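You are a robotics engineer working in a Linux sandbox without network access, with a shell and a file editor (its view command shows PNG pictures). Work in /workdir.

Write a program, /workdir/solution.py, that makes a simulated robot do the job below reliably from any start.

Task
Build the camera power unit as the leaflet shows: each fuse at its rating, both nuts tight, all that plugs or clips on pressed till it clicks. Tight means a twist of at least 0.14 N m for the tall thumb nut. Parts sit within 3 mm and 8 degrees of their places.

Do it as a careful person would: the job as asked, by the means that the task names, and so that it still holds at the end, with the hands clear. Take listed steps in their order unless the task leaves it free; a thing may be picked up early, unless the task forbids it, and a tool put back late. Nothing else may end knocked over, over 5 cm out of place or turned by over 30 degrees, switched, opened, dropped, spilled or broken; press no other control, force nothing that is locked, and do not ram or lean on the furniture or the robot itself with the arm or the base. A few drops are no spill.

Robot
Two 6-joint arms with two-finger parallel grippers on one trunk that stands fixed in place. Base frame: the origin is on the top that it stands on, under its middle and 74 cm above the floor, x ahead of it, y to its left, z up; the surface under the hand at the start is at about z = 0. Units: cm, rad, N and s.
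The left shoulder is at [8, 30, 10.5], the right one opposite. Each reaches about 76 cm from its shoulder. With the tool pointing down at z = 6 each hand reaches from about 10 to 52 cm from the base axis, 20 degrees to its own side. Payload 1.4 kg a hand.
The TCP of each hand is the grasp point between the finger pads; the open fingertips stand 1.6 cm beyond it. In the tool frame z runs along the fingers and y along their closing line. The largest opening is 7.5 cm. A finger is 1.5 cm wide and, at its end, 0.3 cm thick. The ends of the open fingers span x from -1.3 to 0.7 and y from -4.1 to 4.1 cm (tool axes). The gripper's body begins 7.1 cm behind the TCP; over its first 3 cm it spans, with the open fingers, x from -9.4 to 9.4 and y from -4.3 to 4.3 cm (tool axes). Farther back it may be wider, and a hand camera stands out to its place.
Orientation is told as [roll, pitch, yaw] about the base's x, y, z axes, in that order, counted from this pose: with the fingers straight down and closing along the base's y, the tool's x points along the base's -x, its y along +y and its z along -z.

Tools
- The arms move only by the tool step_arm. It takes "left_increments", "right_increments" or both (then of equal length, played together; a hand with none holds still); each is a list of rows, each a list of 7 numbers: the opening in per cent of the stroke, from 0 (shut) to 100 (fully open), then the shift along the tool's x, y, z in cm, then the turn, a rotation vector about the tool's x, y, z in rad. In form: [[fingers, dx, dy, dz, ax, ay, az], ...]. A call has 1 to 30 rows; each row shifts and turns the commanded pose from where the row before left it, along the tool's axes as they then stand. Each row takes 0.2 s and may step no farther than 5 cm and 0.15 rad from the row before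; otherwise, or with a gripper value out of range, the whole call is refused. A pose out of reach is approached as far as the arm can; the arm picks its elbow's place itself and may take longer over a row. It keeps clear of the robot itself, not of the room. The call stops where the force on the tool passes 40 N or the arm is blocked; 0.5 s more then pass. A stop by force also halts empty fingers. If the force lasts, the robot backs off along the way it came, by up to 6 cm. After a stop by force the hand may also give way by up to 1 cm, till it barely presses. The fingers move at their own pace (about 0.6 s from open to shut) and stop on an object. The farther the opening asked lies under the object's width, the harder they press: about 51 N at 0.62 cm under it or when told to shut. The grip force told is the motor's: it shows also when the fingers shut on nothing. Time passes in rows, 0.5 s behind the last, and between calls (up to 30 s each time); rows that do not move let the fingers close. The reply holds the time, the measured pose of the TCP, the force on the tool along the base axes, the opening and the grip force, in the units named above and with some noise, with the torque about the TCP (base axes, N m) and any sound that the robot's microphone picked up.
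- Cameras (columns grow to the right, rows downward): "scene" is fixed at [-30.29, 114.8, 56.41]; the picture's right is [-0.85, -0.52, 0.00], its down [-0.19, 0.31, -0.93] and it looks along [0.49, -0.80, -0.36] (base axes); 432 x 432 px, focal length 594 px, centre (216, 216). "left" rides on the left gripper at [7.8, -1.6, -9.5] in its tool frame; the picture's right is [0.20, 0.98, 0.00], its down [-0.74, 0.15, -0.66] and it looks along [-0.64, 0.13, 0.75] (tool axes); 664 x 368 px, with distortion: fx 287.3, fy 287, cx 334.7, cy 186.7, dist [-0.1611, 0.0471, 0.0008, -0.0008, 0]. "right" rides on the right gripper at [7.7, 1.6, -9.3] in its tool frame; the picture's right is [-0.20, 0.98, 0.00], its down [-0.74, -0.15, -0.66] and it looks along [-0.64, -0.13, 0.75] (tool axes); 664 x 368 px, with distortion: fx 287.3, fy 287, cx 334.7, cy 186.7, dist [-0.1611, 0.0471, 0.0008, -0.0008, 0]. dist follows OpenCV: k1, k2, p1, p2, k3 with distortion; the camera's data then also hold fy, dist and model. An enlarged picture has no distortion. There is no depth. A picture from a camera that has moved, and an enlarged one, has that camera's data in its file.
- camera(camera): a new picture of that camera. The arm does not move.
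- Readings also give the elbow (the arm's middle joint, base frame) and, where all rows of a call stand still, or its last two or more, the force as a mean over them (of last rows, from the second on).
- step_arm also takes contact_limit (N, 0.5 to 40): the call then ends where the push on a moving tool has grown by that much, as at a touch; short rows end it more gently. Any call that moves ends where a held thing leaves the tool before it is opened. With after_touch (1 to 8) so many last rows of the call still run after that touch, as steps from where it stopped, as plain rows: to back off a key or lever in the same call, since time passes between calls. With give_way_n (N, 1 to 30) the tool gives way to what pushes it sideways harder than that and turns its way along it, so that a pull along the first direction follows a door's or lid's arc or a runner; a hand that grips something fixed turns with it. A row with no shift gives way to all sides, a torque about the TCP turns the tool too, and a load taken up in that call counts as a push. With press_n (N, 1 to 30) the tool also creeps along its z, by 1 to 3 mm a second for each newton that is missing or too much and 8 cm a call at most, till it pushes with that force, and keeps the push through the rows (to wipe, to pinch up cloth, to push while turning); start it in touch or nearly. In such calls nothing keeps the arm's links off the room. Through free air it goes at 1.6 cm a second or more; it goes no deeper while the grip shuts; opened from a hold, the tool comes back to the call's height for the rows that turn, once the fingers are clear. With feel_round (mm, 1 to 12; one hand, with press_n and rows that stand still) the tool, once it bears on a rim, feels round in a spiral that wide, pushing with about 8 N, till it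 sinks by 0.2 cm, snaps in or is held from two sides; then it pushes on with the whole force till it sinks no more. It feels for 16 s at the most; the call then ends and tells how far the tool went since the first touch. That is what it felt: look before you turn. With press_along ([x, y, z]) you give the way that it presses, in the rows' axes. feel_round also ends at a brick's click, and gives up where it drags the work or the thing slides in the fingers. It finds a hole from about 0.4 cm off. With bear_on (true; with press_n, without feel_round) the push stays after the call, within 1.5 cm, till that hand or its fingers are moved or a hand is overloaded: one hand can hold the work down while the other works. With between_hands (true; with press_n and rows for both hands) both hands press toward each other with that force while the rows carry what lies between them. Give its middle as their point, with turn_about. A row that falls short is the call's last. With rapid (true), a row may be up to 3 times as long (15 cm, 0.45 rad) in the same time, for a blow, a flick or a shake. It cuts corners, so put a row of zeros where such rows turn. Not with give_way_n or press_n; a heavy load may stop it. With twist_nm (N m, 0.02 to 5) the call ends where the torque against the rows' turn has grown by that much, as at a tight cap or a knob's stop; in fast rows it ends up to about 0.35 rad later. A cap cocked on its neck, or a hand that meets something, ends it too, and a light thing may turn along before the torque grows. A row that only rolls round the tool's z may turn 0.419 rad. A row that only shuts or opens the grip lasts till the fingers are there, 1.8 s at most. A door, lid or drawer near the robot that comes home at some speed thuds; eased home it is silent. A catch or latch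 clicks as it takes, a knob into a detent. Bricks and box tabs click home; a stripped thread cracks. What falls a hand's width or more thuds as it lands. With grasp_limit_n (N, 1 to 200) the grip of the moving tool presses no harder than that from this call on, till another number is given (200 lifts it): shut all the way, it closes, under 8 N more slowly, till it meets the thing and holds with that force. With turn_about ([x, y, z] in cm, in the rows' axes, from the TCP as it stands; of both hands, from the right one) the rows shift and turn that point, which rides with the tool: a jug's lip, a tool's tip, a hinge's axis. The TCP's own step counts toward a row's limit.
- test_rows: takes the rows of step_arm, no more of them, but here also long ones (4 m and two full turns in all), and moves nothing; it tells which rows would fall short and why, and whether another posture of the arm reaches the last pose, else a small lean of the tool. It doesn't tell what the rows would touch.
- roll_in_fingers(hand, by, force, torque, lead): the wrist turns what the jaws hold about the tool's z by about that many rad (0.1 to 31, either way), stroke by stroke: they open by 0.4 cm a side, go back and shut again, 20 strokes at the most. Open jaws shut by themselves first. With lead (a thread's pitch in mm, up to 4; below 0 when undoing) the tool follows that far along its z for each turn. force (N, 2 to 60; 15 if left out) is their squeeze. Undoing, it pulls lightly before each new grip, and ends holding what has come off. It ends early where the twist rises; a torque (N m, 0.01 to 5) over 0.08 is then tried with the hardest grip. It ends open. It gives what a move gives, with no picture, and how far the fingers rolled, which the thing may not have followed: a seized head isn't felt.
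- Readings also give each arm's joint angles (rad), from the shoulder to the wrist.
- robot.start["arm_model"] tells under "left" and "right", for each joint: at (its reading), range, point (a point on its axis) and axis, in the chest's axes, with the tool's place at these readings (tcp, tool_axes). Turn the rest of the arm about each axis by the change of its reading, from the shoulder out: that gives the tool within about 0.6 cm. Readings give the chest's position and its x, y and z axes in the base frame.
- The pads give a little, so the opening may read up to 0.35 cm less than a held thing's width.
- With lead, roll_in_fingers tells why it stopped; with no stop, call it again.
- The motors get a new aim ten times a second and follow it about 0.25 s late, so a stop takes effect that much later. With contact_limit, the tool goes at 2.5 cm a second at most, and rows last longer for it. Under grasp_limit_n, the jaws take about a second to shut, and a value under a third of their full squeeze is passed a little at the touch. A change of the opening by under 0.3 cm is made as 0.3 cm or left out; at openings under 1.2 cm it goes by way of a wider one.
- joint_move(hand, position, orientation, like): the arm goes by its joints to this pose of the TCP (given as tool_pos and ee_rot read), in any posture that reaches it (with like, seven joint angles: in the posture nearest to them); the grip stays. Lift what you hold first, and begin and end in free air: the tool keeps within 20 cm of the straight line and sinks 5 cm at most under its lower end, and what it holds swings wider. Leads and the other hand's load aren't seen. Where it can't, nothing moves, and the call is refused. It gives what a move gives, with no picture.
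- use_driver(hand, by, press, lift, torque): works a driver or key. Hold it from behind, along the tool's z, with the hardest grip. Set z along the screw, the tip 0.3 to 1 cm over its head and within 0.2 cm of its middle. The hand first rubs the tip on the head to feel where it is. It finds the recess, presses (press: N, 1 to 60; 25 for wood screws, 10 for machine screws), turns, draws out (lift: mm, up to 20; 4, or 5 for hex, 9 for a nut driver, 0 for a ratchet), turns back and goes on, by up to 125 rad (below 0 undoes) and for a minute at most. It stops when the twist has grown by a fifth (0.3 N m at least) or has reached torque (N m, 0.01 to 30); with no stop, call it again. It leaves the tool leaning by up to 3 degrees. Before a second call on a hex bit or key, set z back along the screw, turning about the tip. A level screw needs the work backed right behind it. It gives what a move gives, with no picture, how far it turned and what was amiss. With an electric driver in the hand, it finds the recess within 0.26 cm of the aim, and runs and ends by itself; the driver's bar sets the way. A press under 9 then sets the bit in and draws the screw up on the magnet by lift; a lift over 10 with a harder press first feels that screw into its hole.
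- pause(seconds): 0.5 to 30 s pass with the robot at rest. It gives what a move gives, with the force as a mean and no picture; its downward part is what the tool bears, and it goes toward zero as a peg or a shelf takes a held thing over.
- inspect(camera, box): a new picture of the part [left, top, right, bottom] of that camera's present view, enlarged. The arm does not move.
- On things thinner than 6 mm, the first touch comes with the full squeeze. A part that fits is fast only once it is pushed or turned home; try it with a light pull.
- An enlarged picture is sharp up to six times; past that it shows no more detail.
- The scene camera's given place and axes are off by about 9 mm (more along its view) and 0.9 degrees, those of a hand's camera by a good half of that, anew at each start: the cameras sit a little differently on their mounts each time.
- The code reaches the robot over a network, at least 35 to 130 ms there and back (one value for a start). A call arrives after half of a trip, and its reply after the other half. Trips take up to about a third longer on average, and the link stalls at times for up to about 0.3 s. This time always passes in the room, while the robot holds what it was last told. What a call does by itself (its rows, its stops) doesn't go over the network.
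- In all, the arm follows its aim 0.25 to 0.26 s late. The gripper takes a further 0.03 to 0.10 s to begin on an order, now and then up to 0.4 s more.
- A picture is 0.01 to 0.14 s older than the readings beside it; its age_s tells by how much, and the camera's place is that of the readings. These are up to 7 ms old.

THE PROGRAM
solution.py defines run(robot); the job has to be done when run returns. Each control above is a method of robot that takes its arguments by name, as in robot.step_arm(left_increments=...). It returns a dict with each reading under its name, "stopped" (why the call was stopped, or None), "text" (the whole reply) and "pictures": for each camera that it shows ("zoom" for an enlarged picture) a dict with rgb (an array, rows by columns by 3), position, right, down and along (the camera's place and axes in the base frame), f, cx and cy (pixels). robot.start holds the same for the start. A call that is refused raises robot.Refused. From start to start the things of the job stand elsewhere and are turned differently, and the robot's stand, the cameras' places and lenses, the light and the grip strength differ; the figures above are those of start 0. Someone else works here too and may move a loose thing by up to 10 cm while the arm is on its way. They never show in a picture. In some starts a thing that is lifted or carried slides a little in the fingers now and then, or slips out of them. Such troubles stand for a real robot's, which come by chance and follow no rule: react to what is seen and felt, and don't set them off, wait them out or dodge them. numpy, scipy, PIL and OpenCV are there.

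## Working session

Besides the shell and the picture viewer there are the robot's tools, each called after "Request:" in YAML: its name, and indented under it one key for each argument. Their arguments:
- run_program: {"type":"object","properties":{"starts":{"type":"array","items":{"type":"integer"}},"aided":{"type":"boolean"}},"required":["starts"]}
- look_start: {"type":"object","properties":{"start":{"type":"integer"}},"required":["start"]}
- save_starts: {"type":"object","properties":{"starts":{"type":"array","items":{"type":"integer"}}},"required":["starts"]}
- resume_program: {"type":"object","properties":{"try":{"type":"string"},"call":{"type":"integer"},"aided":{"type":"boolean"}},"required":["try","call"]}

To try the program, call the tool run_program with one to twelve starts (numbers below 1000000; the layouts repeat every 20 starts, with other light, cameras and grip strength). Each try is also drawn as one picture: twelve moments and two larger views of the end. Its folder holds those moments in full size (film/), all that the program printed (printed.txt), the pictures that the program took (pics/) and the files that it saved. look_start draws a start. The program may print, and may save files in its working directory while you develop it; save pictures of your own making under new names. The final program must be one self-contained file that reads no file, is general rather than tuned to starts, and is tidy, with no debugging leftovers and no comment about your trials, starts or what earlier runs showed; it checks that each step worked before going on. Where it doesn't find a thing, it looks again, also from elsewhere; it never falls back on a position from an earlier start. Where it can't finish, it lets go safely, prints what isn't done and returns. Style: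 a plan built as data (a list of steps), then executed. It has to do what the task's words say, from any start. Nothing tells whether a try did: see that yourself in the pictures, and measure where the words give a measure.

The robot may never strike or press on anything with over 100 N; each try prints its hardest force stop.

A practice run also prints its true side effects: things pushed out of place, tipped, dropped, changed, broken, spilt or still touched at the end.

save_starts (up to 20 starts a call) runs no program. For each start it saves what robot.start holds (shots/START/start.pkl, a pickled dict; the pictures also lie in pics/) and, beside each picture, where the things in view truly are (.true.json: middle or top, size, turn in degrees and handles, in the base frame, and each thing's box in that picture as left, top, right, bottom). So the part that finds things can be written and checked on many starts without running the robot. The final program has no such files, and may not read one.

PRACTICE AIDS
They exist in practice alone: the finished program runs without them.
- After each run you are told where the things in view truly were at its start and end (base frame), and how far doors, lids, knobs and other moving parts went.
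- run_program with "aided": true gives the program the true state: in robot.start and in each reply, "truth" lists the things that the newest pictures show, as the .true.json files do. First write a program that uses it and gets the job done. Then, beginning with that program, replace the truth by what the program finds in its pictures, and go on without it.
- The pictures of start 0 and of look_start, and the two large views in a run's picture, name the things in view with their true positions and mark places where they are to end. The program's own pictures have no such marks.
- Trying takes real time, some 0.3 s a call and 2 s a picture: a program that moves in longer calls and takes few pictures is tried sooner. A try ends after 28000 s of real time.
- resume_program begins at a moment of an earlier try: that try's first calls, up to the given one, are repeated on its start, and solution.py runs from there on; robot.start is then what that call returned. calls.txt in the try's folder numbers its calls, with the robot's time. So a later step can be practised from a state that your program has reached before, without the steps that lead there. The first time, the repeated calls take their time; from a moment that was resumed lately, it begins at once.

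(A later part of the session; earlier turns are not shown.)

```bash
cd /workdir; cat src/g_scene.py src/i_look.py
```

```text
# ======================================================================== what is known of the scene

YAWS = np.array([rot(Z * yaw) for yaw in np.arange(36) * math.pi / 18])
LIKELY, SURE, CLEAR = 0.7, 0.95, 1.15


class Part:
    """One of the things of the job; at is None while it is lost or in a hand, and sure once it was seen from close by."""

    def __init__(self, name, kind):
        self.name, self.kind, self.body = name, kind, kind.body
        self.at, self.last_seen, self.sure, self.doubted, self.seated, self.clicked = None, None, False, False, False, False
        self.tries, self.misses, self.presses, self.alarms, self.shunned = 0, 0, 0, 0, 0.0

    @property
    def middle(self):
        return apply(self.at, self.body.middle)


class Scene:
    """Where the things are; upset is set when a large one turns out to have moved."""

    def __init__(self, parts):
        self.parts, self.scenery, self.mistaken = parts, [(SCENERY, EYE)], []
        self.unknown, self.clicks, self.upset, self.unfastened = 7.0, 0, False, None
        self.place_chassis(EYE)

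    def place_chassis(self, at):
        self.chassis = at
        self.bench = Body([Piece(apply(at, p.corners), p.colour, p.solid, p.rounding) for p in CHASSIS.pieces] + BOARD.pieces)
        self.ground, self.bare = [(self.bench, EYE), (TABLE, EYE)], Relief([(self.bench, EYE)])
        self.fixed, self.reliefs = Relief(self.scenery, self.bare), {}

    def follow_chassis(self, view, around):
        """See whether the chassis has slid on the job board, and with it all that is in it. True if it has."""
        def seen(body, at, other):
            return max((fit([view], body, at, spread_of(at, (wide, wide, 0.1), (0.004, 0.004, wide / 16)), [other, *around], 500)
                        for wide in (0.25, 0.8)), key=lambda f: f.support)

        chassis = seen(CHASSIS, self.chassis, (BOARD, EYE))
        board = seen(BOARD, EYE, (CHASSIS, chassis.at))
        step = step_between(self.chassis, inv(board.at) @ chassis.at) * (1, 1, 0, 0, 0, 1)
        if not all(f.support > 0.33 and f.count > 150 and np.diag(f.spread)[:2].max() < 0.04 ** 2 for f in (chassis, board)) \
                or norm(step * (1, 1, 1, 0, 0, 10)) < 0.3:
            return False
        note("chassis slid", step, round(chassis.support, 2), round(board.support, 2))
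        for part in self.parts:
            if part.at is not None and (np.abs(apply(inv(self.chassis), part.middle)) < CHASSIS.high)[:2].all():
                part.at = nudged(self.chassis, step) @ inv(self.chassis) @ part.at
        self.place_chassis(nudged(self.chassis, step))
        self.upset = True
        return True

    def listen(self, text, arm):
        """Count the clicks that the robot hears; a pop tells that the part at the arm's fingers has come off again."""
        self.clicks += bool(re.search("heard.*(snap|click)", text))
        if re.search("heard.*pop", text):
            self.clicks -= 1
            fingertips = apply(arm.tool, FINGERTIP[None])
            near = sorted((part for part in self.parts if part.at is not None and part.kind.fastening == "click" and not arm.load),
                          key=lambda part: part.body.clearance(apply(inv(part.at), fingertips), 30)[0])
            for part in near[:1]:
                part.seated, part.sure, part.presses = False, False, 0

    def seat(self, part, at):
        """Take note of a part that is in its place."""
        part.at, part.sure, part.seated, part.clicked = at, True, True, part.kind.fastening == "click"
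        self.unfastened = None if part.kind.fastening else part
        print(f"{part.name}: in place")

    def solids(self, without=None):
        return [(part.body, part.at) for part in self.parts if part.at is not None and part is not without]

    def relief(self, without=None, below=None):
        """The heights of all that is in the way, or of the parts on what is given as below."""
        solids, below = self.solids(without), below or self.fixed
        key = below, b"".join(at.tobytes() for _, at in solids)
        if key not in self.reliefs:
            self.reliefs = dict(list(self.reliefs.items())[-2:] + [(key, Relief(solids, below))])
        return self.reliefs[key]

    @staticmethod
    def hovering(part, at, relief):
        """How far a part at this pose is over what could bear it."""
        points = apply(at, part.kind.points)
        points -= 0.2 * unit((points - apply(at, part.body.middle)) * (1, 1, 0) + 1e-9)
        return float((points[:, 2] - relief.height(points)).min())

    def recognise(self, part, views, place, reach, seeds=()):
        """The poses that a part near this place may have, each with its merit, the best first."""
        kind, body, relief = part.kind, part.body, self.relief(part, self.bare)
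        clues = [Clues(view, body, place, reach, self.ground + self.solids(part)) for view in views]
        held = [at for at in kind.holders if norm((apply(at, body.middle) - place)[:2]) < reach + 0.5]
        tilts = TILTS[kind.lean(TILTS) < 0.15 + 2 / body.radius]
        turns = np.vstack([(YAWS[:, None] @ kind.rests).reshape(-1, 3, 3), tilts[::1 + 4 * (len(kind.alike) > 2)]])
        found = []
        for merit, at in guesses(clues, body, turns, place, reach, relief, [*held, *seeds], kind.alike):
            if not any(self.same(kind, at, other, 0.4, 0.25) for other in held):
                merit -= 0.08 * (kind.lean(at) > 0.17) + 0.15 * np.clip(abs(self.hovering(part, at, relief)) - 0.3, 0, 2)
                merit -= 0.15 * (apply(at, body.corners)[:, 2].min() > WALL_TOP)
            merit -= 0.6 * (self.other_colour(part, at, views) or self.fixed.height(apply(at, body.middle)) > 8)
            found.append((merit, at))
        return sorted(found, key=lambda f: -f[0])

    def weigh(self, part, at, views):
        """The mean merit of a pose, bettered in each view on its own, and the pose as the last view has it."""
        merits, around = [], self.ground + self.solids(part)
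        for view in views:
            clues = Clues(view, part.body, apply(at, part.body.middle), 0.5, around)
            clues.soften(0.06 + 0.02 * part.body.radius)
            merit, rough = improve([clues], part.body, at, 0.12, 0.04)
            found = fit([view], part.body, rough, spread_of(rough, 0.1, 0.04, part.body.middle), around)
            merits.append(0.5 * merit + 1.6 * found.support)
        return np.mean(merits) - 0.6 * self.other_colour(part, at, views), found.at

    def contest(self, part, at, view):
        """How clearly the paint in a view speaks for a pose (1) or for its twin (-1)."""
        if part.kind is GUARD:
            return self.gapes(part, at, view) - self.gapes(part, at @ GUARD.twin, view)
        outline = view.project(apply(at, part.body.corners))
        grid = np.stack(np.meshgrid(*np.linspace(outline.min(0), outline.max(0), 110).T), -1)
        pixels, others = grid.reshape(-1, 2), self.ground + self.solids(part) + view.own
        (_, _, mine, which), (_, _, twins, which_else) = (cast([(part.body, p), *others], view.eye, view.rays(pixels))
                                                          for p in (at, at @ part.kind.twin))
        differ = (which == 0) & (which_else == 0) & (np.abs(mine - twins).sum(1) > 40) & view.holds(pixels)
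        differ = cv2.erode(np.uint8(differ).reshape(110, 110), np.ones((3, 3))).ravel() > 0
        seen = view.colours(pixels)[differ] if differ.any() else mine[differ]
        return (paint_likeness(seen, mine[differ]) - paint_likeness(seen, twins[differ])).sum() / (differ.sum() + 40)

    def gapes(self, part, at, view):
        """Whether a view shows the guard's underside as a dark slot between bright rims (above 0) or as a plain face (below)."""
        points = apply(at, np.stack(np.meshgrid(np.linspace(-0.9, 0.9, 19), np.linspace(-5.7, 5.7, 20), [0.0]), -1)[:, :, 0])
        pixels, sight = view.project(points), points[:, 9] - view.eye
        shown = cast(self.ground + self.solids(part) + view.own, view.eye, unit(sight))[0] > np.linalg.norm(sight, axis=1)
        shown &= view.holds(pixels).all(1) & (unit(sight) @ at[:3, 2] > 0.25)
        if shown.sum() < 5:
            return 0.0
        yellow = np.maximum(view.colours(pixels)[shown] @ (1, 0, -1), 0) + 10
        depth = np.minimum(yellow[:, :7].max(1), yellow[:, -7:].max(1)) / yellow[:, 6:-6].min(1)
        return float(np.clip((np.median(depth) - 1.1) / 0.08, -0.5, 3))

    def watch(self, view, others):
        """Doubt the loose parts in whose places a view shows bare ground."""
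        loose = [part for part in self.parts if part.at is not None and (part is self.unfastened or not part.seated)]
        for part in (part for part in loose if not part.doubted and part.alarms < 3):
            pixels = view.project(apply(part.at, 0.7 * part.kind.points[::len(part.kind.points) // 40 + 1] + 0.3 * part.body.middle))
            if view.holds(pixels).mean() < 0.6 or norm(part.middle - view.eye) > 20 + 8 * part.body.radius:
                continue
            seen, rays = view.colours(pixels), view.rays(pixels)
            _, normal, paint, which = cast([(part.body, part.at), *self.ground, *self.scenery, *self.solids(part), *others], view.eye, rays)
            _, up, bare, ground = cast(self.ground, view.eye, rays)
            shown = (which == 0) & (ground >= 0) & view.holds(pixels)
            telling = shown & (np.abs(paint - bare).sum(1) > 100)
            gone = paint_likeness(seen, bare, 0.3) * (likeness(seen, shaded(bare, up)) > likeness(seen, shaded(paint, normal)) + 0.15)
            if shown.mean() > 0.45 and gone[telling].sum() / (telling.sum() + 2) > 0.25 + 0.5 / part.body.radius:
                note("vacated", part.name, part.middle)
                part.sure, part.seated, part.doubted, part.alarms = False, False, True, part.alarms + 1
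                self.upset |= part.body.radius > 2

    def settled(self, part, at, eye, respin=True):
        """A pose as seen from an eye, put right where the part evidently stands in a holder or lies flat."""
        kind, middle = part.kind, apply(at, part.body.middle)
        if len(kind.alike) > 2 and respin:
            level = np.cross(at[:3, 2], Z) if abs(at[2, 2]) < 0.98 else X
            at = at @ spin(Z * math.atan2(level @ at[:3, 1], level @ at[:3, 0]))
        up = at[:3, :3] @ kind.ups[np.argmax(kind.ups @ at[2, :3])]
        if up[2] > 0.997:
            at = shift(middle) @ pose(turn_onto(up, Z)) @ shift(-middle) @ at
        sight, relief = (eye - middle) / max(eye[2] - middle[2], 1), self.relief(part, self.bare)
        tried = [shift(up * sight) @ at for up in sorted(np.arange(-0.8, 0.81, 0.1) / norm(sight), key=abs)]
        for other in tried:
            over = [other[2, 3] - holder[2, 3] for holder in kind.holders if self.same(kind, other, holder, 0.4, 0.3)]
            over = over[0] if over else self.hovering(part, other, relief)
            if abs(over) < 0.11:
                return shift(-over * sight) @ other
        return at

    @staticmethod
    def other_colour(part, at, views):
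        """Whether a fuse at this pose has the colour of another rating."""
        if part.kind not in FUSES.values():
            return False
        points = apply(at, spiral(40) * (0.1, 0.8, 0.45) + 0.62 * Z)
        seen = np.vstack([view.colours(view.project(points)) for view in views])
        return part.kind is not max(FUSES.values(), key=lambda kind: paint_likeness(seen, kind.paint).mean() * (np.ptp(kind.paint) + 30))

    @staticmethod
    def same(kind, a, b, along, about):
        """Whether two poses of a part differ by no more than that, as far as its shape tells."""
        turns = np.einsum("kij,ij->k", (a @ kind.alike)[:, :3, :3], b[:3, :3])
        slack = about + (math.pi / 24 if len(kind.alike) > 2 else 0)
        return turns.max() > 1 + 2 * math.cos(slack) and norm(apply(a, kind.body.middle) - apply(b, kind.body.middle)) < along

    def oddities(self, view):
        """At half a view's size: its pixels and colours, where it should show the ground, and how odd that looks."""
        pixels = np.stack(np.meshgrid(*(np.arange(0, n - 1, 2) + 0.5 for n in view.size)), -1)
        shape, seen, rays = pixels.shape[:2], view.colours(pixels, 0.6), view.rays(pixels.reshape(-1, 2))
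        reach, normal, colour, which = cast(self.ground + self.scenery + view.own, view.eye, rays)
        ground = ((which >= 0) & (which < 2) & view.holds(pixels.reshape(-1, 2))).reshape(shape)
        look = np.float32(np.c_[colour / 60, normal, np.log(np.minimum(reach, 99)) * 5]).reshape(*shape, -1)
        plain = grown(cv2.morphologyEx(look, cv2.MORPH_GRADIENT, np.ones((3, 3))).max(2), 1) < 0.4
        change = np.linalg.norm(cv2.morphologyEx(seen, cv2.MORPH_GRADIENT, np.ones((3, 3))), axis=2) / (30 + np.linalg.norm(seen, axis=2))
        odd = np.maximum(1 - as_expected(seen, colour.reshape(seen.shape), normal.reshape(seen.shape)), np.clip(change / 0.15 - 0.6, 0, 0.7) * plain)
        return np.float16(pixels.reshape(-1, 2)), np.float16(seen), grown(~ground, 2) == 0, np.float16(odd)

    @staticmethod
    def remoteness(places):
        """From 0 on the job board to 1 well away from it."""
        return np.clip(np.maximum(BOARD.low - places, places - BOARD.high)[..., :2].max(-1) / 10, 0, 1)

    def candidates(self, part, views, count):
        """Places where the views agree on something of a part's paint that is not known yet."""
        cell, body = 0.3, part.body
        grid = np.stack(np.meshgrid(np.arange(-31, 23, cell), np.arange(-48, 48, cell), [0.0]), -1)[:, :, 0]
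        ground = cv2.erode(self.bare.height(grid), np.ones((7, 7)))
        within = (self.fixed.height(grid, 5) < self.bare.height(grid, 5) + 0.5) & ((((grid[..., :2] - (-4, 0)) / (27, 48)) ** 4).sum(2) < 1)
        levels = [z for z in (0.4, 0.9, 1.6, 2.6, 4.6) if 0.65 * np.min(body.high - body.low) < z < np.ptp(body.corners[:, 2]) + 0.8]
        grid = np.array([grid + (ground + z)[..., None] * Z for z in levels]).reshape(-1, *grid.shape[1:])
        total, weight = np.zeros(grid.shape[:2]), np.full(grid.shape[:2], 0.7)
        for view in views:
            pixels, seen, shown, odd = view.oddities = view.oddities or self.oddities(view)
            shown = shown & (grown(cast(self.solids(), view.eye, view.rays(pixels))[3].reshape(shown.shape) >= 0, 1) == 0)
            pixels = np.float32(view.project(grid) / 2 - 0.25)
            shown = cv2.remap(np.uint8(shown), pixels, None, cv2.INTER_NEAREST) * (np.linalg.norm(grid - view.eye, axis=2) < 45)
            total += shown * cv2.remap(np.float32(paint_likeness(np.float32(seen), part.kind.paint) * odd) ** 0.5, pixels, None, cv2.INTER_LINEAR)
            weight += shown
        scores = ((total / weight) ** 3).reshape(len(levels), *ground.shape) * within * (1 - 0.6 * self.remoteness(grid[:len(ground)]))
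        score = cv2.GaussianBlur(np.float32(scores.max(0)), (0, 0), 0.45 * body.radius / cell)
        grid = grid[:len(score)]
        for place in (place for kind, place in self.mistaken if kind is part.kind):
            score[np.linalg.norm((grid - place)[..., :2], axis=2) < 0.3 + body.radius] *= 0.25
        peaks = (score == grown(score, int(0.7 * body.radius / cell))) & (score > max(0.1 * score.max(), 0.002))
        return grid[peaks][np.argsort(-score[peaks])[:count]]

    def vacant_holders(self, part):
        return [at for at in part.kind.holders
                if all(body.clearance(apply(inv(other) @ at, part.kind.points)).min() > 0 for body, other in self.solids(part))]

    def best_views(self, views, place, radius, count=3):
        """Those of the views that show a place best."""
        ball, rated = place + 0.7 * radius * spiral(16) * (1, 1, 0.3), []
        for view in views:
            reach = cast(self.scenery + view.own + self.ground[:1], view.eye, unit(ball - view.eye))[0]
            shown = view.holds(view.project(ball)) & (reach > norm(place - view.eye) - radius - 0.5)
            if shown.mean() > 0.55:
                rated.append((shown.mean() ** 2 * view.f / norm(place - view.eye), view))
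        return [view for _, view in sorted(rated, key=lambda r: -r[0])[:count]]

    def suspects(self, part, views, count):
        """The poses that some views suggest for a lost part, each with its merit, the best first."""
        places, found = list(self.candidates(part, views, count)), []
        places[1:1] = [place for place in (apply(at, part.body.middle) for at in self.vacant_holders(part) if at[0, 0] > 0)
                       if sum(kind is part.kind and norm(place - other) < 0.6 for kind, other in self.mistaken) < 2]
        for place in places:
            best = self.best_views(views, place, part.body.radius, 2)
            if best and max([merit for merit, _ in found], default=0) < CLEAR:
                merit, at = self.recognise(part, best, place, 0.4 + 0.55 * part.body.radius)[0]
                middle = apply(at, part.body.middle)
                merit -= 0.3 * (norm((middle - place)[:2]) > 0.5 + 0.65 * part.body.radius) + 0.15 * self.remoteness(middle)
                merit -= 0.15 * sum(kind is part.kind and norm((middle - other)[:2]) < part.body.radius for kind, other in self.mistaken)
                found.append((merit, at))
                note("  suspect", part.name, place, len(best), round(found[-1][0], 2))
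        return sorted(found, key=lambda f: -f[0])


def note(*things):
    print(*things)


def keep(view, part, at, tag):
    KEPT.append((view, part, at, tag))


KEPT = []


def said(reply):
    return " | ".join(line for line in reply["text"].split("\n") if not line.startswith(("left_", "right_", "time_s", "chest")) and "joints allow" not in line and "stops so far" not in line)
# ======================================================================== getting to know the scene


def all_parts():
    """The things of the job, those first that are the hardest to mistake."""
    kinds = [("fuse guard", GUARD), ("battery", BATTERY), ("relay", RELAY), *[("terminal block", TERMINAL)] * 4,
             *[("thumb nut", NUT)] * 2, ("supply module", MODULE), ("tamper contact", TAMPER), ("buzzer", BUZZER),
             *[(f"{amps} A fuse", FUSES[amps]) for amps in (3, 10, 5)], ("battery clip", CLIP), ("2 A fuse", FUSES[2])]
    return [Part(name, kind) for name, kind in kinds]


class Lookout:
    """The two arms as the eyes of the job."""

    def __init__(self, robot):
        self.robot, self.scene = robot, Scene(all_parts())
        self.arms = left, right = Arm(robot, self.scene, "left"), Arm(robot, self.scene, "right")
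        left.other, right.other = right, left

    def get_bearings(self):
        for arm in self.arms:
            self.find_chassis(arm)
        for arm in self.arms:
            self.make_room(arm)
            self.tour(arm, np.array([(-4, 3, PCB_TOP), (3, -3, PCB_TOP)]), 3, 3)
            if not any(arm.find_fingers() for _ in range(3)):
                raise Trouble(f"the {arm.side} fingers were not seen")
        base = nudged(self.arms[0].linkage.foot, self.arms[0].linkage.errors[:6]) @ inv(self.arms[0].foot)
        self.scene.scenery.append((TRUNK, base))
        self.scene.place_chassis(EYE)

    def find_chassis(self, arm):
        """From postures that are safe wherever it stands."""
        inward = -np.sign(arm.foot[1, 3])
        turns = np.array([rot((x, y, z)) for x in (-0.1, 0, 0.1) for y in (-0.1, 0, 0.1) for z in (-0.15, 0, 0.15)])
        for x, y, yaw in ((23, 16, 0.7), (20, 15, 0.4), (26, 17, 1.0), (19, 18, 0.8)):
            goal = backward(inv(arm.foot) @ pose(tool_turn(0, -0.1, inward * yaw), (x, -inward * y, 17)))
            if not arm.follow(forward(np.linspace(backward(arm.aim), goal, 12)[1:])[0]):
                continue
            view = arm.look()
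            guess = guesses([Clues(view, CHASSIS, CHASSIS.middle, 11, [])], CHASSIS, turns, CHASSIS.middle, 11, Relief([]))[0][1]
            off = view.on_level(view.project(apply(guess, CHASSIS.middle)), CHASSIS.middle[2]) - CHASSIS.middle
            arm.expose(view.moved(shift(-off)))
            sight = turn_onto(Z, unit(view.eye))
            starts = [EYE, EYE, EYE, *[shift(-off) @ guess] * 2]
            found = max((fit([view], self.scene.bench, at, spread_of(at, (0.45, 0.45, 1.3), 0.05, CHASSIS.middle, sight), [(TABLE, EYE)], 500)
                         for at in starts), key=lambda f: f.support)
            note("chassis", arm.side, off, round(found.support, 2), step_between(EYE, found.at))
            if found.support > 0.27:
                arm.linkage.foot = shift(-off) @ arm.linkage.foot
                arm.linkage.learn(view.q, view.moved(inv(found.at)).at, found.spread)
                return
        raise Trouble("the chassis was not found")

    @staticmethod
    def make_room(arm):
        """Park the other arm, high up and swung outward."""
        other = arm.other
        parked = np.array([0.45 * np.sign(other.foot[1, 3]), -0.25, 1.25, 1.35, 0, 0])
        if other.stride(other.q, parked) > 3:
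            other.travel(parked)

    @staticmethod
    def tour(arm, targets, times, most, near=20, far=29):
        """Views from a few postures, in which each target shows so many times."""
        q, cameras, shown = arm.vantages(targets, near, far)
        wanted, fresh, views = np.full(len(targets), float(times)), np.ones(len(q)), []
        for _ in range(most):
            gain = shown @ wanted ** 2 / len(targets) * fresh
            if len(q) == 0 or gain.max() < 0.01:
                break
            best = np.argmax(gain / (150 + arm.stride(q, arm.q)))
            fresh *= np.clip(np.linalg.norm(cameras[:, :3, 3] - cameras[best, :3, 3], axis=1) / 12, 0, 1)
            try:
                arm.travel(q[best])
            except Trouble:
                continue
            view = arm.look()
            if arm.anchor(view) or len(arm.linkage.sightings) > 3:
                wanted = np.maximum(wanted - shown[best], 0)
                views.append(view)
        return views

    def survey(self, around=None):
        """Views of the room round a place, or of all the room that parts may lie in."""
        targets = np.array([(x, y, 0.0) for x in range(-24, 19, 3) for y in range(-45, 46, 3)])
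        targets[:, 2] = self.scene.bare.height(targets)
        targets = targets[self.scene.fixed.height(targets, 5) < 4]
        if around is None:
            shares = [(arm, targets[targets[:, 1] * arm.foot[1, 3] >= 0], 8) for arm in self.arms[::-1]]
        else:
            shares = [(self.by_nearness(around)[0], targets[np.argsort(np.linalg.norm(targets - around, axis=1))[:45]], 4)]
        views = []
        for arm, targets, most in shares:
            self.make_room(arm)
            views += self.tour(arm, targets, 2, most)
        return views

    def take_stock(self):
        """Find all parts, so that the arms can keep clear of them."""
        views = self.survey()
        note("survey", len(views), views)
        for part in self.scene.parts:
            merit, at = (self.scene.suspects(part, views, 4) or [(0, None)])[0]
            part.at, part.doubted = at if merit > 0.7 * LIKELY else None, merit < CLEAR
            note("stock", part.name, round(merit, 2), None if at is None else apply(at, part.body.middle))
        for view in views:
            self.scene.watch(view, view.own)
        self.clear_up_doubts()
        self.scene.unknown = 0.0

    def clear_up_doubts(self):
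        """Find out where the parts are that may not be where they were thought to be."""
        for part in self.scene.parts:
            if part.doubted:
                with contextlib.suppress(Trouble):
                    self.locate(part, 2)
                part.doubted = False
        self.scene.upset = False

    def by_nearness(self, place):
        return sorted(self.arms, key=lambda arm: norm(arm.linkage.foot[:3, 3] - place))

    def close_ups(self, place, radius, faces=lambda: [Z]):
        """Enlarged views of a place, each from another side, and if possible onto one of the faces."""
        for arm in self.by_nearness(place):
            top = place + Z * max(self.scene.relief().height(place) - place[2], 0)
            self.make_room(arm)
            q, cameras, shown = arm.vantages(top[None], 12 + radius, 19 + radius, 5000)
            q, sides = q[shown[:, 0]], unit(cameras[shown[:, 0], :3, 3] - place)
            novelty = 1 - 0.5 * np.abs(sides[:, 2] - 0.8)
            for _ in range(min(len(q), 6)):
                facing = np.clip((sides @ np.transpose(faces())).max(1), 0.15, 0.6)
                best = np.argmax(novelty * facing / (100 + arm.stride(q, arm.q)))
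                novelty *= np.clip(np.linalg.norm(sides - sides[best], axis=1), 0, 1)
                try:
                    arm.travel(q[best])
                except Trouble:
                    continue
                arm.anchor(arm.look())
                yield arm.look(place, radius)

    def examine(self, part, guess):
        """Look from close by whether a part lies about there, and how. True if it does."""
        scene, kind, body = self.scene, part.kind, part.body
        part.at, part.doubted, place, reach = guess, True, apply(guess, body.middle), 0.4 + 0.25 * body.radius
        views, ranking, votes, marked = [], [(0, guess)], [], kind.telltale is not None

        def telltales():
            return [(ranking[0][1] @ turn)[:3, :3] @ kind.telltale for turn in (EYE, kind.twin)] if marked else [Z]

        def side(a, b):
            """1 if two poses are the same, -1 if they are twins."""
            return int(scene.same(kind, a, b, 1, 0.5)) - int(marked and scene.same(kind, a @ kind.twin, b, 1, 0.5))

        for view in itertools.islice(self.close_ups(place, body.radius + reach, telltales), 4):
            views.append(view)
            found = scene.recognise(part, [view], place, reach, [guess])
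            rivals = [at for _, at in distinct(found[:3] + ranking[:3], kind.alike, 4)]
            ranking = distinct([scene.weigh(part, at, views) for at in rivals + [rivals[0] @ kind.twin] * marked], kind.alike, 4)
            merit, best = ranking[0]
            lead = merit - max([m for m, at in ranking if not side(best, at)], default=0)
            if marked:
                votes.append((best, scene.contest(part, best, view)))
            vote = sum(side(best, at) * v for at, v in votes) + 0.5 * sum(merit - m for m, at in ranking if side(best, at) < 0)
            note("examine", part.name, [round(m, 2) for m, _ in found[:3]], [round(m, 2) for m, _ in ranking], round(lead, 2), round(vote, 2))
            keep(view, part, best, "examine")
            if merit < 0.6 * SURE and len(views) > 1 or merit > SURE and lead * len(views) > 0.12 and abs(vote) >= 0.3 * marked:
                break
        part.sure = ranking[0][0] > 0.9 * SURE
        part.at = scene.settled(part, best @ kind.twin if vote < 0 else best, views[-1].eye) if part.sure else None
        part.last_seen, part.doubted = place, False
        scene.mistaken += [] if part.sure else [(kind, place)]
        return part.sure

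    def read_ratings(self):
        """The rating that is printed beside each fuse holder."""
        evidence = np.zeros((len(ROW_Y), len(FUSES)))
        orders = np.array(list(itertools.permutations(range(len(FUSES)))))
        for view in self.close_ups(np.array([LABEL_X, np.mean(ROW_Y), PCB_TOP]), 6.5):
            matches = np.array([label_matches(view, y, FUSES) for y in ROW_Y])
            evidence += matches * (matches.max(1, keepdims=True) > 0.8)
            totals = evidence[np.arange(len(ROW_Y)), orders].sum(1)
            note("ratings", matches.ravel(), np.diff(np.sort(totals))[-1])
            if np.diff(np.sort(totals))[-1] > 0.08:
                return [list(FUSES)[i] for i in orders[totals.argmax()]]
        raise Trouble("the ratings on the circuit board could not be read")

    def locate(self, part, searches=6):
        """Make sure where and how a part lies; if it is lost, look for it near by and all over, in turn."""
        if part.sure or part.at is not None and self.examine(part, part.at):
            return
        unknown, self.scene.unknown = self.scene.unknown, max(self.scene.unknown, min(1 + part.body.radius, 7))
        try:
            for search in range(searches):
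                views = self.survey(None if search % 2 else part.last_seen)
                if any(merit > 0.6 * LIKELY and self.examine(part, at) for merit, at in self.scene.suspects(part, views, 5)[:3]):
                    return
        finally:
            self.scene.unknown = unknown
            self.scene.mistaken = [(kind, place) for kind, place in self.scene.mistaken if kind is not part.kind]
        raise Trouble(f"the {part.name} was not found")
```

```bash
cd /workdir; cat src/f_move.py; grep -n "BENCH\|GROUND\|fixed" -r dev/*.py | grep -v "^dev/e[0-9]" | cut -c1-170; cat dev/off.py dev/b_plan.py dev/hs.sh dev/show.py dev/sol.py
```

```text
STIFFNESS = np.array([80, 80, 80, 10, 10, 10]) * 100.0  # of the joints, in N cm per rad
RUN_UP = np.array([0.016, 0.022, 0.028, 0.024, 0.024, 0.024])  # rad that take up the friction and play of the joints
MOST_LAG = 11.5  # cm that the tool may trail its aim before the arm counts as blocked
UPPER_LINK, FORE_LINK, WRIST_LINK = (Body([prism(WHITE, rect(w, w), -3.5, length + 3.5)])
                                     for w, length in ((8, UPPER_ARM), (8, FOREARM), (8, WRIST)))


class Arm:
    """One arm with its hand and camera. Poses are true ones, in the frame of the bench."""

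    def __init__(self, robot, scene, side):
        self.robot, self.scene, self.side, self.other = robot, scene, side, None
        start = robot.start
        model = start["arm_model"][side]
        self.foot = shift(np.array(start["chest position"]) + np.array(model["point"][0]) * (1, 1, 0))
        ranges = np.array(model["range"])[[0, 1, 3, 4, 5, 6]] - np.array([0, 0, 0, 0, math.pi / 2, 0])[:, None]
        ranges[0], ranges[2, 0] = (-2.3, 2.3), FOREARM_BEND + 0.2
        self.low, self.high = ranges.T
        self.opening, self.load, self.drift, self.gain, self.barred = 100.0, None, EYE, 1.0, []
        self.take(start)
        self.aim, self.lead = forward(self.q)[0], np.zeros(6)
        self.lens = {key: start["pictures"][side][key] for key in ("f", "fy", "cx", "cy", "dist")}
        mount = inv(self.foot @ self.aim) @ camera_pose(start["pictures"][side])
        self.linkage = Linkage(shift(-31, -3, 0) @ self.foot, mount)
        slopes = np.stack(np.meshgrid(np.arange(-60, 60), np.arange(-30, 30), [40]), -1).reshape(-1, 3) / 40
        past_hand = np.isinf(hand(STROKE, False).cast(mount[:3, 3], unit(slopes) @ mount[:3, :3].T)[0])
        past_hand &= (np.abs(slopes[:, 0]) < 1.28) & (np.abs(slopes[:, 1]) < 0.68)
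        self.window = cv2.erode(np.uint8(past_hand).reshape(60, 120), np.ones((7, 7))) > 0
        pixels = start["pictures"][side]["rgb"].reshape(-1, 3) + 1.0
        self.white = np.median(unit(pixels[pixels.min(1) > np.percentile(pixels.min(1), 80)]), 0)

    # ---- state

    def take(self, reply):
        read = pose(tool_turn(*reply[self.side + "_ee_rot"]), reply[self.side + "_tool_pos"])
        self.q, self.gap = backward(inv(self.foot) @ read), reply[self.side + "_finger_gap"]
        self.reply = reply

    def ask(self, control, **arguments):
        reply = getattr(self.robot, control)(**arguments)
        self.scene.listen(reply["text"], self)
        note("    said", self.side, said(reply)[:500], control)
        return reply

    @property
    def tool(self):
        return self.drift @ self.linkage.tools(self.q)

    @property
    def camera(self):
        return self.drift @ self.linkage.shape(self.q)[0]

    @property
    def point(self):
        """The point that matters, in the tool's frame: the foot of the load, or else the fingertips."""
        return self.load.at[:3, 3] if self.load else FINGERTIP

    @property
    def twist(self):
        """The torque against a clockwise turn about the vertical."""
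        return self.reply[self.side + "_ft_torque"][2]

    def hand_solid(self, with_camera=True):
        return hand(round(max(self.gap, 0), 1), with_camera), self.tool

    def solids(self):
        joints = self.linkage.shape(self.q)[1]
        links = [(link, pose(turn_onto(Z, unit(b - a)), a))
                 for link, a, b in zip((UPPER_LINK, FORE_LINK, WRIST_LINK), joints[1:], joints[2:])]
        return [self.hand_solid(), *links, *self.carried()]

    def carried(self):
        return [(self.load.part.body, self.tool @ self.load.at)] if self.load else []

    # ---- where it can be

    def reaches(self, q, margin=0.06):
        return ((q > self.low + margin) & (q < self.high - margin)).all(-1)

    def posture(self, tool, margin=0.03):
        """Joint angles for a tool pose; where a joint's range ends, the tool leans about its point instead."""
        q = self.linkage.joints(tool)
        for _ in range(0 if self.reaches(q, margin) else 4):
            near = self.linkage.tools(np.clip(q, self.low + margin, self.high - margin))
            q = self.linkage.joints(shift(apply(tool, self.point) - apply(near, self.point)) @ near)
        return np.clip(q, self.low + margin, self.high - margin)

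    def link_points(self, joints):
        share = np.linspace(0.2, 1, 5)[:, None]
        return np.concatenate([joints[:, None, 2] * (1 - share) + joints[:, None, 3] * share, joints[:, None, 4]], 1)

    def clear_of_itself(self, cameras, joints):
        """Whether the hand keeps away from the upper arm, the column under the shoulder, and where the robot has barred it."""
        hull = carried(cameras @ inv(self.linkage.mount), HAND_HULL) - joints[:, None, 1]
        way, column = unit(joints[:, None, 2] - joints[:, None, 1]), hull + joints[:, None, 1] - joints[:, None, 0]
        from_arm = np.linalg.norm(hull - np.clip((hull * way).sum(2, keepdims=True), 0, UPPER_ARM) * way, axis=2)
        from_column = np.linalg.norm(column - np.minimum(column[..., 2:], 0) * Z, axis=2)
        clear = ((from_arm > 6.3) & (from_column > 9.3)).all(1)
        for camera, places in self.barred:
            clear &= np.linalg.norm(cameras[:, :3, 3] - camera[:3, 3], axis=1) + np.linalg.norm(joints[:, 4] - places[4], axis=1) > 8
        return clear

    def free(self, q, room=2.0, ease=7, headroom=1.0, gap=None):
        """For many joint angles: whether the arm and its load are clear of everything, by margins up to the level ease."""
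        ok, relief = self.reaches(q, 0.02), self.scene.relief()
        cameras, joints = self.linkage.shape(q[ok])
        points, levels = hand_points(self.gap if gap is None else gap), np.maximum(HAND_LEVELS + 2, 6)
        if self.load:
            points = np.vstack([points, apply(self.load.at, self.load.part.kind.points)])
            levels = np.r_[levels, np.full(len(points) - len(levels), 6)]
        points, links = carried(cameras @ inv(self.linkage.mount), points), self.link_points(joints)
        points[..., 2] -= np.broadcast_to(headroom, len(q))[ok, None]
        ease = np.broadcast_to(ease, len(q))[ok]
        clear = relief.clear(points, np.minimum(levels, ease[:, None]))
        points[..., 2] += np.broadcast_to(headroom, len(q))[ok, None]
        clear &= (self.clear_of_itself(cameras, joints) | (ease < 3)) & relief.clear(links, -1) & (points[..., 2].min(1) > self.scene.unknown * (ease > 6))
        ok[ok] = self.apart(clear, points, links, room, np.minimum(ease / 6, 1))
        return ok

    def apart(self, clear, points, links, room, share):
        """Of the postures that are clear, those that also keep away from the other arm."""
        for body, at in self.other.solids():
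            for some, margin in ((points[:, ::3], room), (links, room + 4)):
                if clear.any():
                    gap = body.clearance(apply(inv(at), some[clear].reshape(-1, 3)), margin)
                    clear[clear] = gap.reshape(clear.sum(), -1).min(1) >= margin - room * (1 - share[clear])
        return clear

    def stride(self, a, b):
        """Roughly how far the hand goes from one posture to another."""
        return np.linalg.norm((b - a) * (36, 34, 34, 26, 20, 13), axis=-1)

    def route(self, goal, room):
        """Postures that lead to the goal on straight, free lines; the margins shrink toward both ends."""
        def free(q):
            near = np.minimum(self.stride(q, start), self.stride(q, goal)) / squeeze
            return self.free(q, room, np.digitize(near, (0.5, 1.2, 2, 3, 4.5, 7, 10)), np.clip(near / 4 - 0.5, 0, 2 / squeeze))

        def open_way(a, b):
            q = np.linspace(a, b, int(self.stride(a, b) / 1.2) + 3)
            return free(q[np.minimum(self.stride(q, start), self.stride(q, goal)) > 0.5 * squeeze - 0.5]).all()

        start, squeeze = np.clip(self.q, self.low + 0.03, self.high - 0.03), 1.1
        if open_way(start, goal):
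            return [goal]
        for width, scatter, squeeze in ((0.2, 0, 1.1), (0.3, 0.06, 1.1), (0.4, 0.15, 1.1), (0.5, 0.3, 1.1), (0.6, 0.5, 1.1),
                                        (0.2, 0.03, 2), (0.4, 0.15, 2), (0.6, 0.5, 2), (0.3, 0.1, 4), (0.6, 0.5, 4)):
            lift = RANDOM.uniform(0, 1.5 * width, (40, 1, 1)) * (0, -1, 0, 0, 0, 0)
            share = RANDOM.uniform(0, 0.5, (40, 2, 1)) ** 2 * np.array([[2], [-2]]) + [[0], [1]]
            vias = start + (goal - start) * share + lift + RANDOM.normal(0, scatter, (40, 1, 6))
            vias = np.clip(vias, self.low + 0.05, self.high - 0.05)
            vias = vias[free(vias.reshape(-1, 6)).reshape(-1, 2).all(1)]
            for a, b in sorted(vias, key=lambda v: self.stride(start, v[0]) + self.stride(*v) + self.stride(v[1], goal)):
                if open_way(start, a) and open_way(b, goal) and open_way(a, b):
                    return [a, b, goal]
        raise Trouble(f"no free way for the {self.side} arm")

    # ---- moving

    def follow(self, aims, pace=4.9, **options):
        """Lead the motors' aim along straight lines through these poses, pace cm a row. True if nothing stopped it."""
        chain = [self.aim]
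        for aim in aims:
            step = step_between(chain[-1], aim)
            chain += list(between(chain[-1], aim, int(max(norm(step[:3]) / pace, norm(step[3:]) / min(0.08 + pace / 50, 0.148))) + 1))
        rows = [[self.opening, *map(float, step_between(a, b))] for a, b in zip(chain, chain[1:])]
        for first in range(0, len(rows), 30):
            try:
                self.take(self.ask("step_arm", **{self.side + "_increments": rows[first:first + 30]}, **options))
            except self.robot.Refused as refusal:
                self.aim = chain[first]
                raise Trouble(f"a move was refused: {refusal}") from refusal
            if "would meet the robot" in self.reply["text"]:
                self.barred.append(self.linkage.shape(self.q))
            if self.reply["stopped"] or "out of reach" in self.reply["text"]:
                self.aim = forward(self.q)[0]
                return False
        self.aim = chain[-1]
        return True

    def travel(self, goal, room=2.0):
        """Go through free air to these joint angles."""
        postures, here = [], backward(self.aim)
        for via in self.route(goal, room):
            fine = forward(np.linspace(here, via, 12))[0]
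            most = np.abs(small_steps(np.linalg.inv(fine[:-1]) @ fine[1:])).max(0) * 11
            count = int(max(norm(most[:3]) / 4.2, norm(most[3:]) / 0.135, np.abs(via - here).max() / 0.15)) + 1
            shares = np.r_[np.arange(1, count), count - np.array([0.4, 0.1, 0])] / count
            postures += list(here + (via - here) * shares[:, None])
            here = via
        self.drift = EYE
        if not self.follow(forward(np.array(postures))[0]):
            raise Trouble(f"the {self.side} arm was stopped on its way: {self.reply['stopped']}")
        self.aim = nudged(self.aim, 0.2 * step_between(self.aim, forward(self.q)[0]))
        self.lead = backward(self.aim) - self.q
        self.lead -= np.clip(0.7 * self.lead, -0.005, 0.005)

    def travel_to(self, tool, room=2.0):
        goal = self.posture(tool)
        miss = step_between(tool, self.linkage.tools(goal))
        if norm(miss[:3]) > 1.5 or norm(miss[3:]) > 0.2:
            raise Trouble(f"the {self.side} arm does not reach there")
        self.travel(goal, room)

    def give(self, q):
        """For a newton with which the tool's point presses down: how far each joint gives, and how far the tool trails its aim."""
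        read, points, axes = forward(q)
        levers = read[..., None, :3, 3] - points
        give = np.cross(axes, levers + (read[..., :3, :3] @ self.point)[..., None, :]) @ -Z / STIFFNESS
        return give, np.linalg.norm((give[..., None] * np.cross(axes, levers)).sum(-2), axis=-1)

    def strength(self, tools):
        """The most force with which the tool's point can press down."""
        q = self.linkage.joints(tools)
        give, lag = self.give(q)
        room = np.clip(np.where(give > 0, self.high - q, q - self.low), 0.02, 0.36)
        return np.minimum((room / (np.abs(give) + 1e-9)).min(-1), MOST_LAG / lag)

    def aim_for(self, tool, force=0.0):
        """The motors' aim that holds the tool at a pose while its point presses down with a force."""
        q = self.posture(inv(self.drift) @ tool)
        return forward(np.clip(q + self.lead + force * self.give(q)[0], self.low + 0.004, self.high - 0.004))[0]

    def slide(self, *targets, pace=1.5):
        """Move the tool straight through free air, and learn by how much it trails its aim."""
        moved = self.follow([self.aim_for(target) for target in targets], pace)
        self.lead += np.clip(0.6 * (backward(self.aim) - self.q - self.lead), -0.012, 0.012)
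        return moved

    def glide(self, target, way=Z, start=1.2, stop=0.0):
        """Come to a target from one side in small steps, so that the joints' friction stays the same and is made up for."""
        for left in np.linspace(start, stop, round((start - stop) / 0.3) + 1):
            moved = self.slide(shift(left * way) @ target, pace=1.5 if left == start else 0.4)
            if not moved or left < start and norm(apply(shift(left * way) @ target, self.point) - apply(self.tool, self.point)) > 0.8:
                raise Trouble(f"the {self.side} hand met something")

    def approach(self, target):
        """Come down onto a target by a run-up in which every joint turns, each time alike, so that the next one can make up for the error."""
        aim = self.aim_for(target)
        back = backward(self.aim_for(shift(1.3 * Z) @ target)) - backward(aim)
        back = np.copysign(np.maximum(np.abs(back), RUN_UP), back + 0.003 * np.array([1, 1, 1, 1, -1, 1]))
        start = forward(np.clip(backward(aim) + back, self.low + 0.004, self.high - 0.004))[0]
        if not self.follow([start, start, *between(start, aim, 3)]):
            raise Trouble(f"the {self.side} hand met something")
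        self.lead = np.clip(backward(self.aim) - self.q, self.lead - 0.04, self.lead + 0.04)

    def rise(self, by):
        self.slide(shift(by * way_out(self.tool)) @ self.tool)

    def open_to(self, gap, **options):
        self.opening = float(np.clip(gap / STROKE * 100, 0, 100))
        return self.follow([self.aim], **options)

    # ---- looking

    def vantages(self, targets, near, far, count=3000):
        """Free postures that look down on some of the targets; their cameras and which targets each one sees."""
        rise, bearing = np.arcsin(RANDOM.uniform(0.55, 1, count)), RANDOM.uniform(0, 2 * math.pi, count)
        toward = -np.c_[np.cos(rise) * np.cos(bearing), np.cos(rise) * np.sin(bearing), np.sin(rise)]
        ray = unit(np.c_[RANDOM.uniform(-0.45, 0.45, count), RANDOM.uniform(-0.45, -0.15, count), np.ones(count)])

        def frames(z, hint):
            x = unit(np.cross(hint, z))
            return np.stack([x, np.cross(z, x), z], -1)

        turns = frames(toward, RANDOM.normal(size=(count, 3))) @ frames(ray, Y).transpose(0, 2, 1)
        aimed = targets[RANDOM.integers(len(targets), size=count)]
        cameras = poses(turns, aimed - toward * RANDOM.uniform(near, far, (count, 1)))
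        q = self.linkage.joints(cameras @ inv(self.linkage.mount))
        keep = self.reaches(q, 0.1)
        keep[keep] = self.free(q[keep], 3.0)
        return q[keep], cameras[keep], self.sees(cameras[keep], targets)

    def sees(self, cameras, targets):
        local = carried(np.linalg.inv(cameras), targets)
        cells = np.clip(local[..., :2] / np.maximum(local[..., 2:], 1e-3) * 40 + (60, 30), 0, (119, 59)).astype(int)
        seen = self.window[cells[..., 1], cells[..., 0]] & (local[..., 2] < 34)
        camera, target = np.nonzero(seen)
        seen[seen] = self.scene.relief().in_sight(cameras[camera, :3, 3], targets[target] + 0.3 * Z)
        return seen

    def look(self, target=None, radius=None):
        """The whole picture, or an enlarged one of a ball round the target."""
        if target is None:
            picture = self.ask("camera", camera=self.side)["pictures"][self.side]
        else:
            lens = self.lens
            matrix = np.array([[lens["f"], 0, lens["cx"]], [0, lens["fy"], lens["cy"]], [0, 0, 1]])
            local = apply(inv(self.camera), target)
            ball = local + radius * np.vstack([np.eye(3), -np.eye(3)])
            pixels = cv2.projectPoints(ball, np.zeros(3), np.zeros(3), matrix, np.array(lens["dist"], float))[0][:, 0]
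            half = np.array([332, 184]) * np.clip(np.ptp(pixels, axis=0).max() / 368, 1 / 6, 1)
            middle = np.clip(pixels.mean(0), half, (664, 368) - half)
            box = [int(x) for x in np.r_[middle - half, middle + half]]
            picture = self.ask("inspect", camera=self.side, box=box)["pictures"]["zoom"]
        self.q = backward(inv(self.foot) @ camera_pose(picture) @ inv(self.linkage.given_mount))
        view = View(picture, self.camera, self.gain * self.white.mean() / self.white)
        view.arm, view.q, view.own = self, self.q, [self.hand_solid(False), *self.other.solids()]
        self.expose(view)
        return view

    def expose(self, view):
        """Bring a view to the brightness of the models, and learn the camera's colour cast from what is grey."""
        pixels = RANDOM.uniform(0, view.size - 1, (500, 2))
        pixels = pixels[view.holds(pixels)]
        _, normal, colour, which = cast([*self.scene.ground, (SCENERY, EYE), *self.scene.solids(), *view.own, *self.carried()],
                                        view.eye, view.rays(pixels))
        seen, known = view.colours(pixels) + 1, (which >= 0) & (which < 2) & (normal[:, 2] > 0.9)
        grey = known & (np.ptp(colour, axis=1) < 6) & (colour[:, 0] > 150) & (seen.max(1) < 250)
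        if grey.sum() > 40 and view.f < 1.05 * self.lens["f"]:
            tint = np.clip(np.median(seen[grey] / seen[grey].mean(1, keepdims=True), 0) ** 0.5, 0.96, 1.04)
            self.white, view.rgb = self.white * tint, view.rgb / np.float32(tint)
        if known.sum() > 20:
            gain = np.float32(np.percentile(colour[known].sum(1) / seen[known].sum(1), 40))
            self.gain, view.rgb = self.gain * math.sqrt(gain), view.rgb * gain

    def anchor(self, view):
        """Find the bench in a view, and so where its camera truly stands. True if it was found."""
        spread, around = self.linkage.camera_spread(view.q) * 4, [(TABLE, EYE), *self.scene.solids(), *self.carried()]

        def bench():
            return max((fit([view], self.scene.bench, EYE, spread * share, around, 500) for share in (1, 0.3)), key=lambda f: f.support)

        found = bench()
        if found.support < 0.42 and not self.scene.unknown and self.scene.follow_chassis(view, around):
            found = bench()
        note("anchor", self.side, round(found.support, 2), found.count, step_between(view.at, inv(found.at) @ view.at))
        if found.support < 0.27 or found.count < 80:
            return False
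        view.moved(inv(found.at))
        self.linkage.learn(view.q, view.at, found.spread)
        self.drift = view.at @ inv(self.linkage.shape(view.q)[0])
        self.scene.watch(view, view.own + self.carried())
        return True

    def anchor_under_load(self, expected):
        """The joints give more than they read while the tool presses: see where it is, starting from an expected pose."""
        self.drift = expected @ inv(self.linkage.tools(self.q))
        view, spread = self.look(), spread_of(EYE, (0.3, 0.3, 0.45), 0.025, apply(expected, self.point))
        around = [(TABLE, EYE), *self.scene.solids(), *self.carried()]
        found = max((fit([view], self.scene.bench, EYE, spread * share, around) for share in (1, 0.1)), key=lambda f: f.support)
        if found.support > 0.25:
            self.drift = inv(found.at) @ self.drift

    def find_fingers(self):
        """See where the camera sits with respect to the fingers. True if they were found."""
        view = self.look(apply(self.tool, -0.5 * Z), 3.2)
        body, mount = Body(finger_pieces(self.gap, FINGER[:3])), self.linkage.mount
        view.at, view.own = mount, []
        spread = spread_of(EYE, 0.15, 0.015) + adjoint(mount) @ self.linkage.spread[18:, 18:] @ adjoint(mount).T
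        found = max((fit([view], body, EYE, spread) for _ in range(4)), key=lambda f: f.support)
        note("fingers", self.side, round(found.support, 2), step_between(EYE, found.at))
        if found.support > 0.3:
            self.linkage.seen_mount = inv(found.at) @ mount
        return found.support > 0.3
dev/cal_parts.py:9:            sc=[[(BENCH,EYE),(TABLE,EYE),*v.own] for v in vs]
dev/off.py:9:    sc.scenery.append((TRUNK,base));sc.fixed.add(TRUNK,base)
dev/t3.py:13:            _,n,c,wh=cast([(p.body,p.at)]+GROUND+sc.solids(p)+v.own,v.eye,v.rays(px));seen=v.colours(px)
dev/t3.py:19:        px=RANDOM.uniform(0,v.size-1,(600,2));_,n,c,wh=cast(GROUND+sc.solids()+sc.scenery+v.own,v.eye,v.rays(px));seen=v.colours(px)
dev/t_collect.py:22:      base=L.linkage.foot@inv(L.foot);scene.fixed.add(TRUNK,base)
dev/t_find.py:10:t=time.time();sc=Scene(all_parts());sc.scenery.append((TRUNK,shift(-36.5,-3,0)));sc.fixed.add(*sc.scenery[-1])
dev/t_glide.py:3:    w.scene.fixed.add(Body([prism(DARK,rect(50,24,-5,y),0,5) for y in (27,-27)]+[prism(DARK,rect(14,90,-18),0,5)]),EYE);w.scene.reliefs.clear()
dev/t_plan.py:9:sc.fixed.add(TRUNK,shift(-36.5,-3,0))
dev/t_play.py:3:    w.scene.fixed.add(Body([prism(DARK,rect(50,24,-5,y),0,5) for y in (27,-27)]+[prism(DARK,rect(14,90,-18),0,5)]),EYE);w.scene.reliefs.clear()
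dev/t_play.py:24:                v=arm.look();sp=spread_of(EYE,0.5,0.03,tool[:3,3]);fo=max((fit([v],BENCH,EYE,sp*s,[(TABLE,EYE)],500) for s in(1,0.3,0.1)),key=lambda f:f.
dev/t_rec.py:12:relief=Relief([(BENCH,EYE)])
dev/t_rec.py:20:        scenes=[[(BENCH,EYE),(TABLE,EYE),*v.own] for v in vs]
dev/t_rec.py:22:        fs=[fit(vs,body,at,spread_of(at,0.03+0.03*body.radius,0.05,body.middle),[(BENCH,EYE),(TABLE,EYE)]) for at,m in g[:6]];t3=time.time()
from tools import *
class Rb: pass
def world(run,st,with_parts=True):
    V,D=loadviews(run,st)
    rb=Rb();rb.start=pickle.load(open(f'/workdir/shots/{int(st)%20}/start.pkl','rb'))
    w=Worker(rb);sc=w.scene;sc.unknown=0
    for a in w.arms: a.linkage.__dict__.update(D['link'][a.side])
    base=nudged(w.arms[0].linkage.foot,w.arms[0].linkage.errors[:6])@inv(w.arms[0].foot)
    sc.scenery.append((TRUNK,base));sc.fixed.add(TRUNK,base)
    if with_parts:
        for p,(n,at) in zip(sc.parts,D['parts']): p.at=at
    return w,V,D
SEATS=[('supply module',(4.6,5.7,1.5)),('thumb nut',(5.8,10.8,1.7)),('thumb nut',(5.8,0.6,1.7)),('relay',(-5.5,-3.8,2.9)),('buzzer',(-1.4,-3.8,2.9)),('tamper contact',(5,-4,2.4)),
 *[(f'{a} A fuse',(-2,y,3.3)) for a,y in zip((3,10,2,5),ROW_Y)],('fuse guard',(-2,5.1,2.1)),*[('terminal block',(-5.8,y,3.0)) for y in ROW_Y],('battery',(0,-9.4,1.5)),('battery clip',(0,-9.4,6.68))]
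"""Offline benchmark of the planner against stock/S.pkl"""
from b_det import *
def setup(st):
    w,V,D=world(RUNS[st],st,False)
    for p,r in zip(w.scene.parts,pickle.load(open(f'stock/{st}.pkl','rb'))): p.at=r[2]
    return w
import b_det,sol
sol.note=print
def bench(st):
    w=setup(st);sc=w.scene;t=time.time();out=[]
    for name,seat in SEATS:
        p=[p for p in sc.parts if p.name==name and not p.seated][0]
        if p.at is not None:
            h=plan_holds(w.arms,p,shift(seat))
            if h: out.append(''.join((x.arm.side[0].upper() if (x.goal@inv(x.at))[2,:3]@TO_CAMERA<0.25 and x.sunk else x.arm.side[0]) +'^'*(not np.allclose(x.falls,EYE)) if x.sunk is not None else '>' for x in h))
            else:
                try: a,tool,way=plan_shove(w.arms,p);s=way.round(1)
                except Trouble: s='NONE'
                out.append(f'[{name} {p.middle.round(1)} up {p.at[2,:3].round(1)} shove {s}]')
        else: out.append('?')
        p.at,p.seated=shift(seat),True
    sys.stderr.write(' '.join(map(str,(st,round(time.time()-t),*out)))+'\n')
if __name__=='__main__':
  for st in map(int,sys.argv[1:]): bench(st)
  import resource;sys.stderr.write(f'rss {resource.getrusage(0).ru_maxrss//1024} MB\n')
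grep -B1 -h "with handover" o1 o2 | grep -v "^--" | sed -E 's/np.float64//g; s/, \[\(.*//' | paste - - | cut -c1-70 | awk '{printf "%s; ", $0}' | sed 's/plan //g; s/with handover/H/g; s/\t/ /g; s/ \+/ /g; s/[()]//g; s/terminal block/T/g; s/ A fuse/A/g; s/ contact//g; s/fuse guard/G/g; s/ 2;/;/g' | cut -c1-2500
from tools import *
run=int(sys.argv[1]);st=sys.argv[2];T=[float(x) for x in sys.argv[3:]]
V,D=loadviews(run,st)
K={p.name:p.body for p in all_parts()}
V=[min(V,key=lambda v:abs(v.time-t)) for t in T]
ims=[]
for v in V:
    im=draw(v,[(K[v.name],v.part_at)]+[(CHASSIS,EYE)]*(v.tag!='examine'),count=1200)
    h,w=im.shape[:2];ims.append(im[:,max(0,w//2-220):w//2+220])
sheet(ims,cols=3,labels=[f'{v.time:.0f} {v.tag} {v.name}' for v in V],scale=0.9)
import os;os.environ["OPENBLAS_NUM_THREADS"]="1";os.environ["OMP_NUM_THREADS"]="1"
import glob as _g
for _f in sorted(_g.glob('/workdir/src/*.py')):
    exec(compile(open(_f).read(),_f,'exec'),globals())
import pickle,json,sys,time
np.set_printoptions(precision=3,suppress=True,linewidth=200)
```

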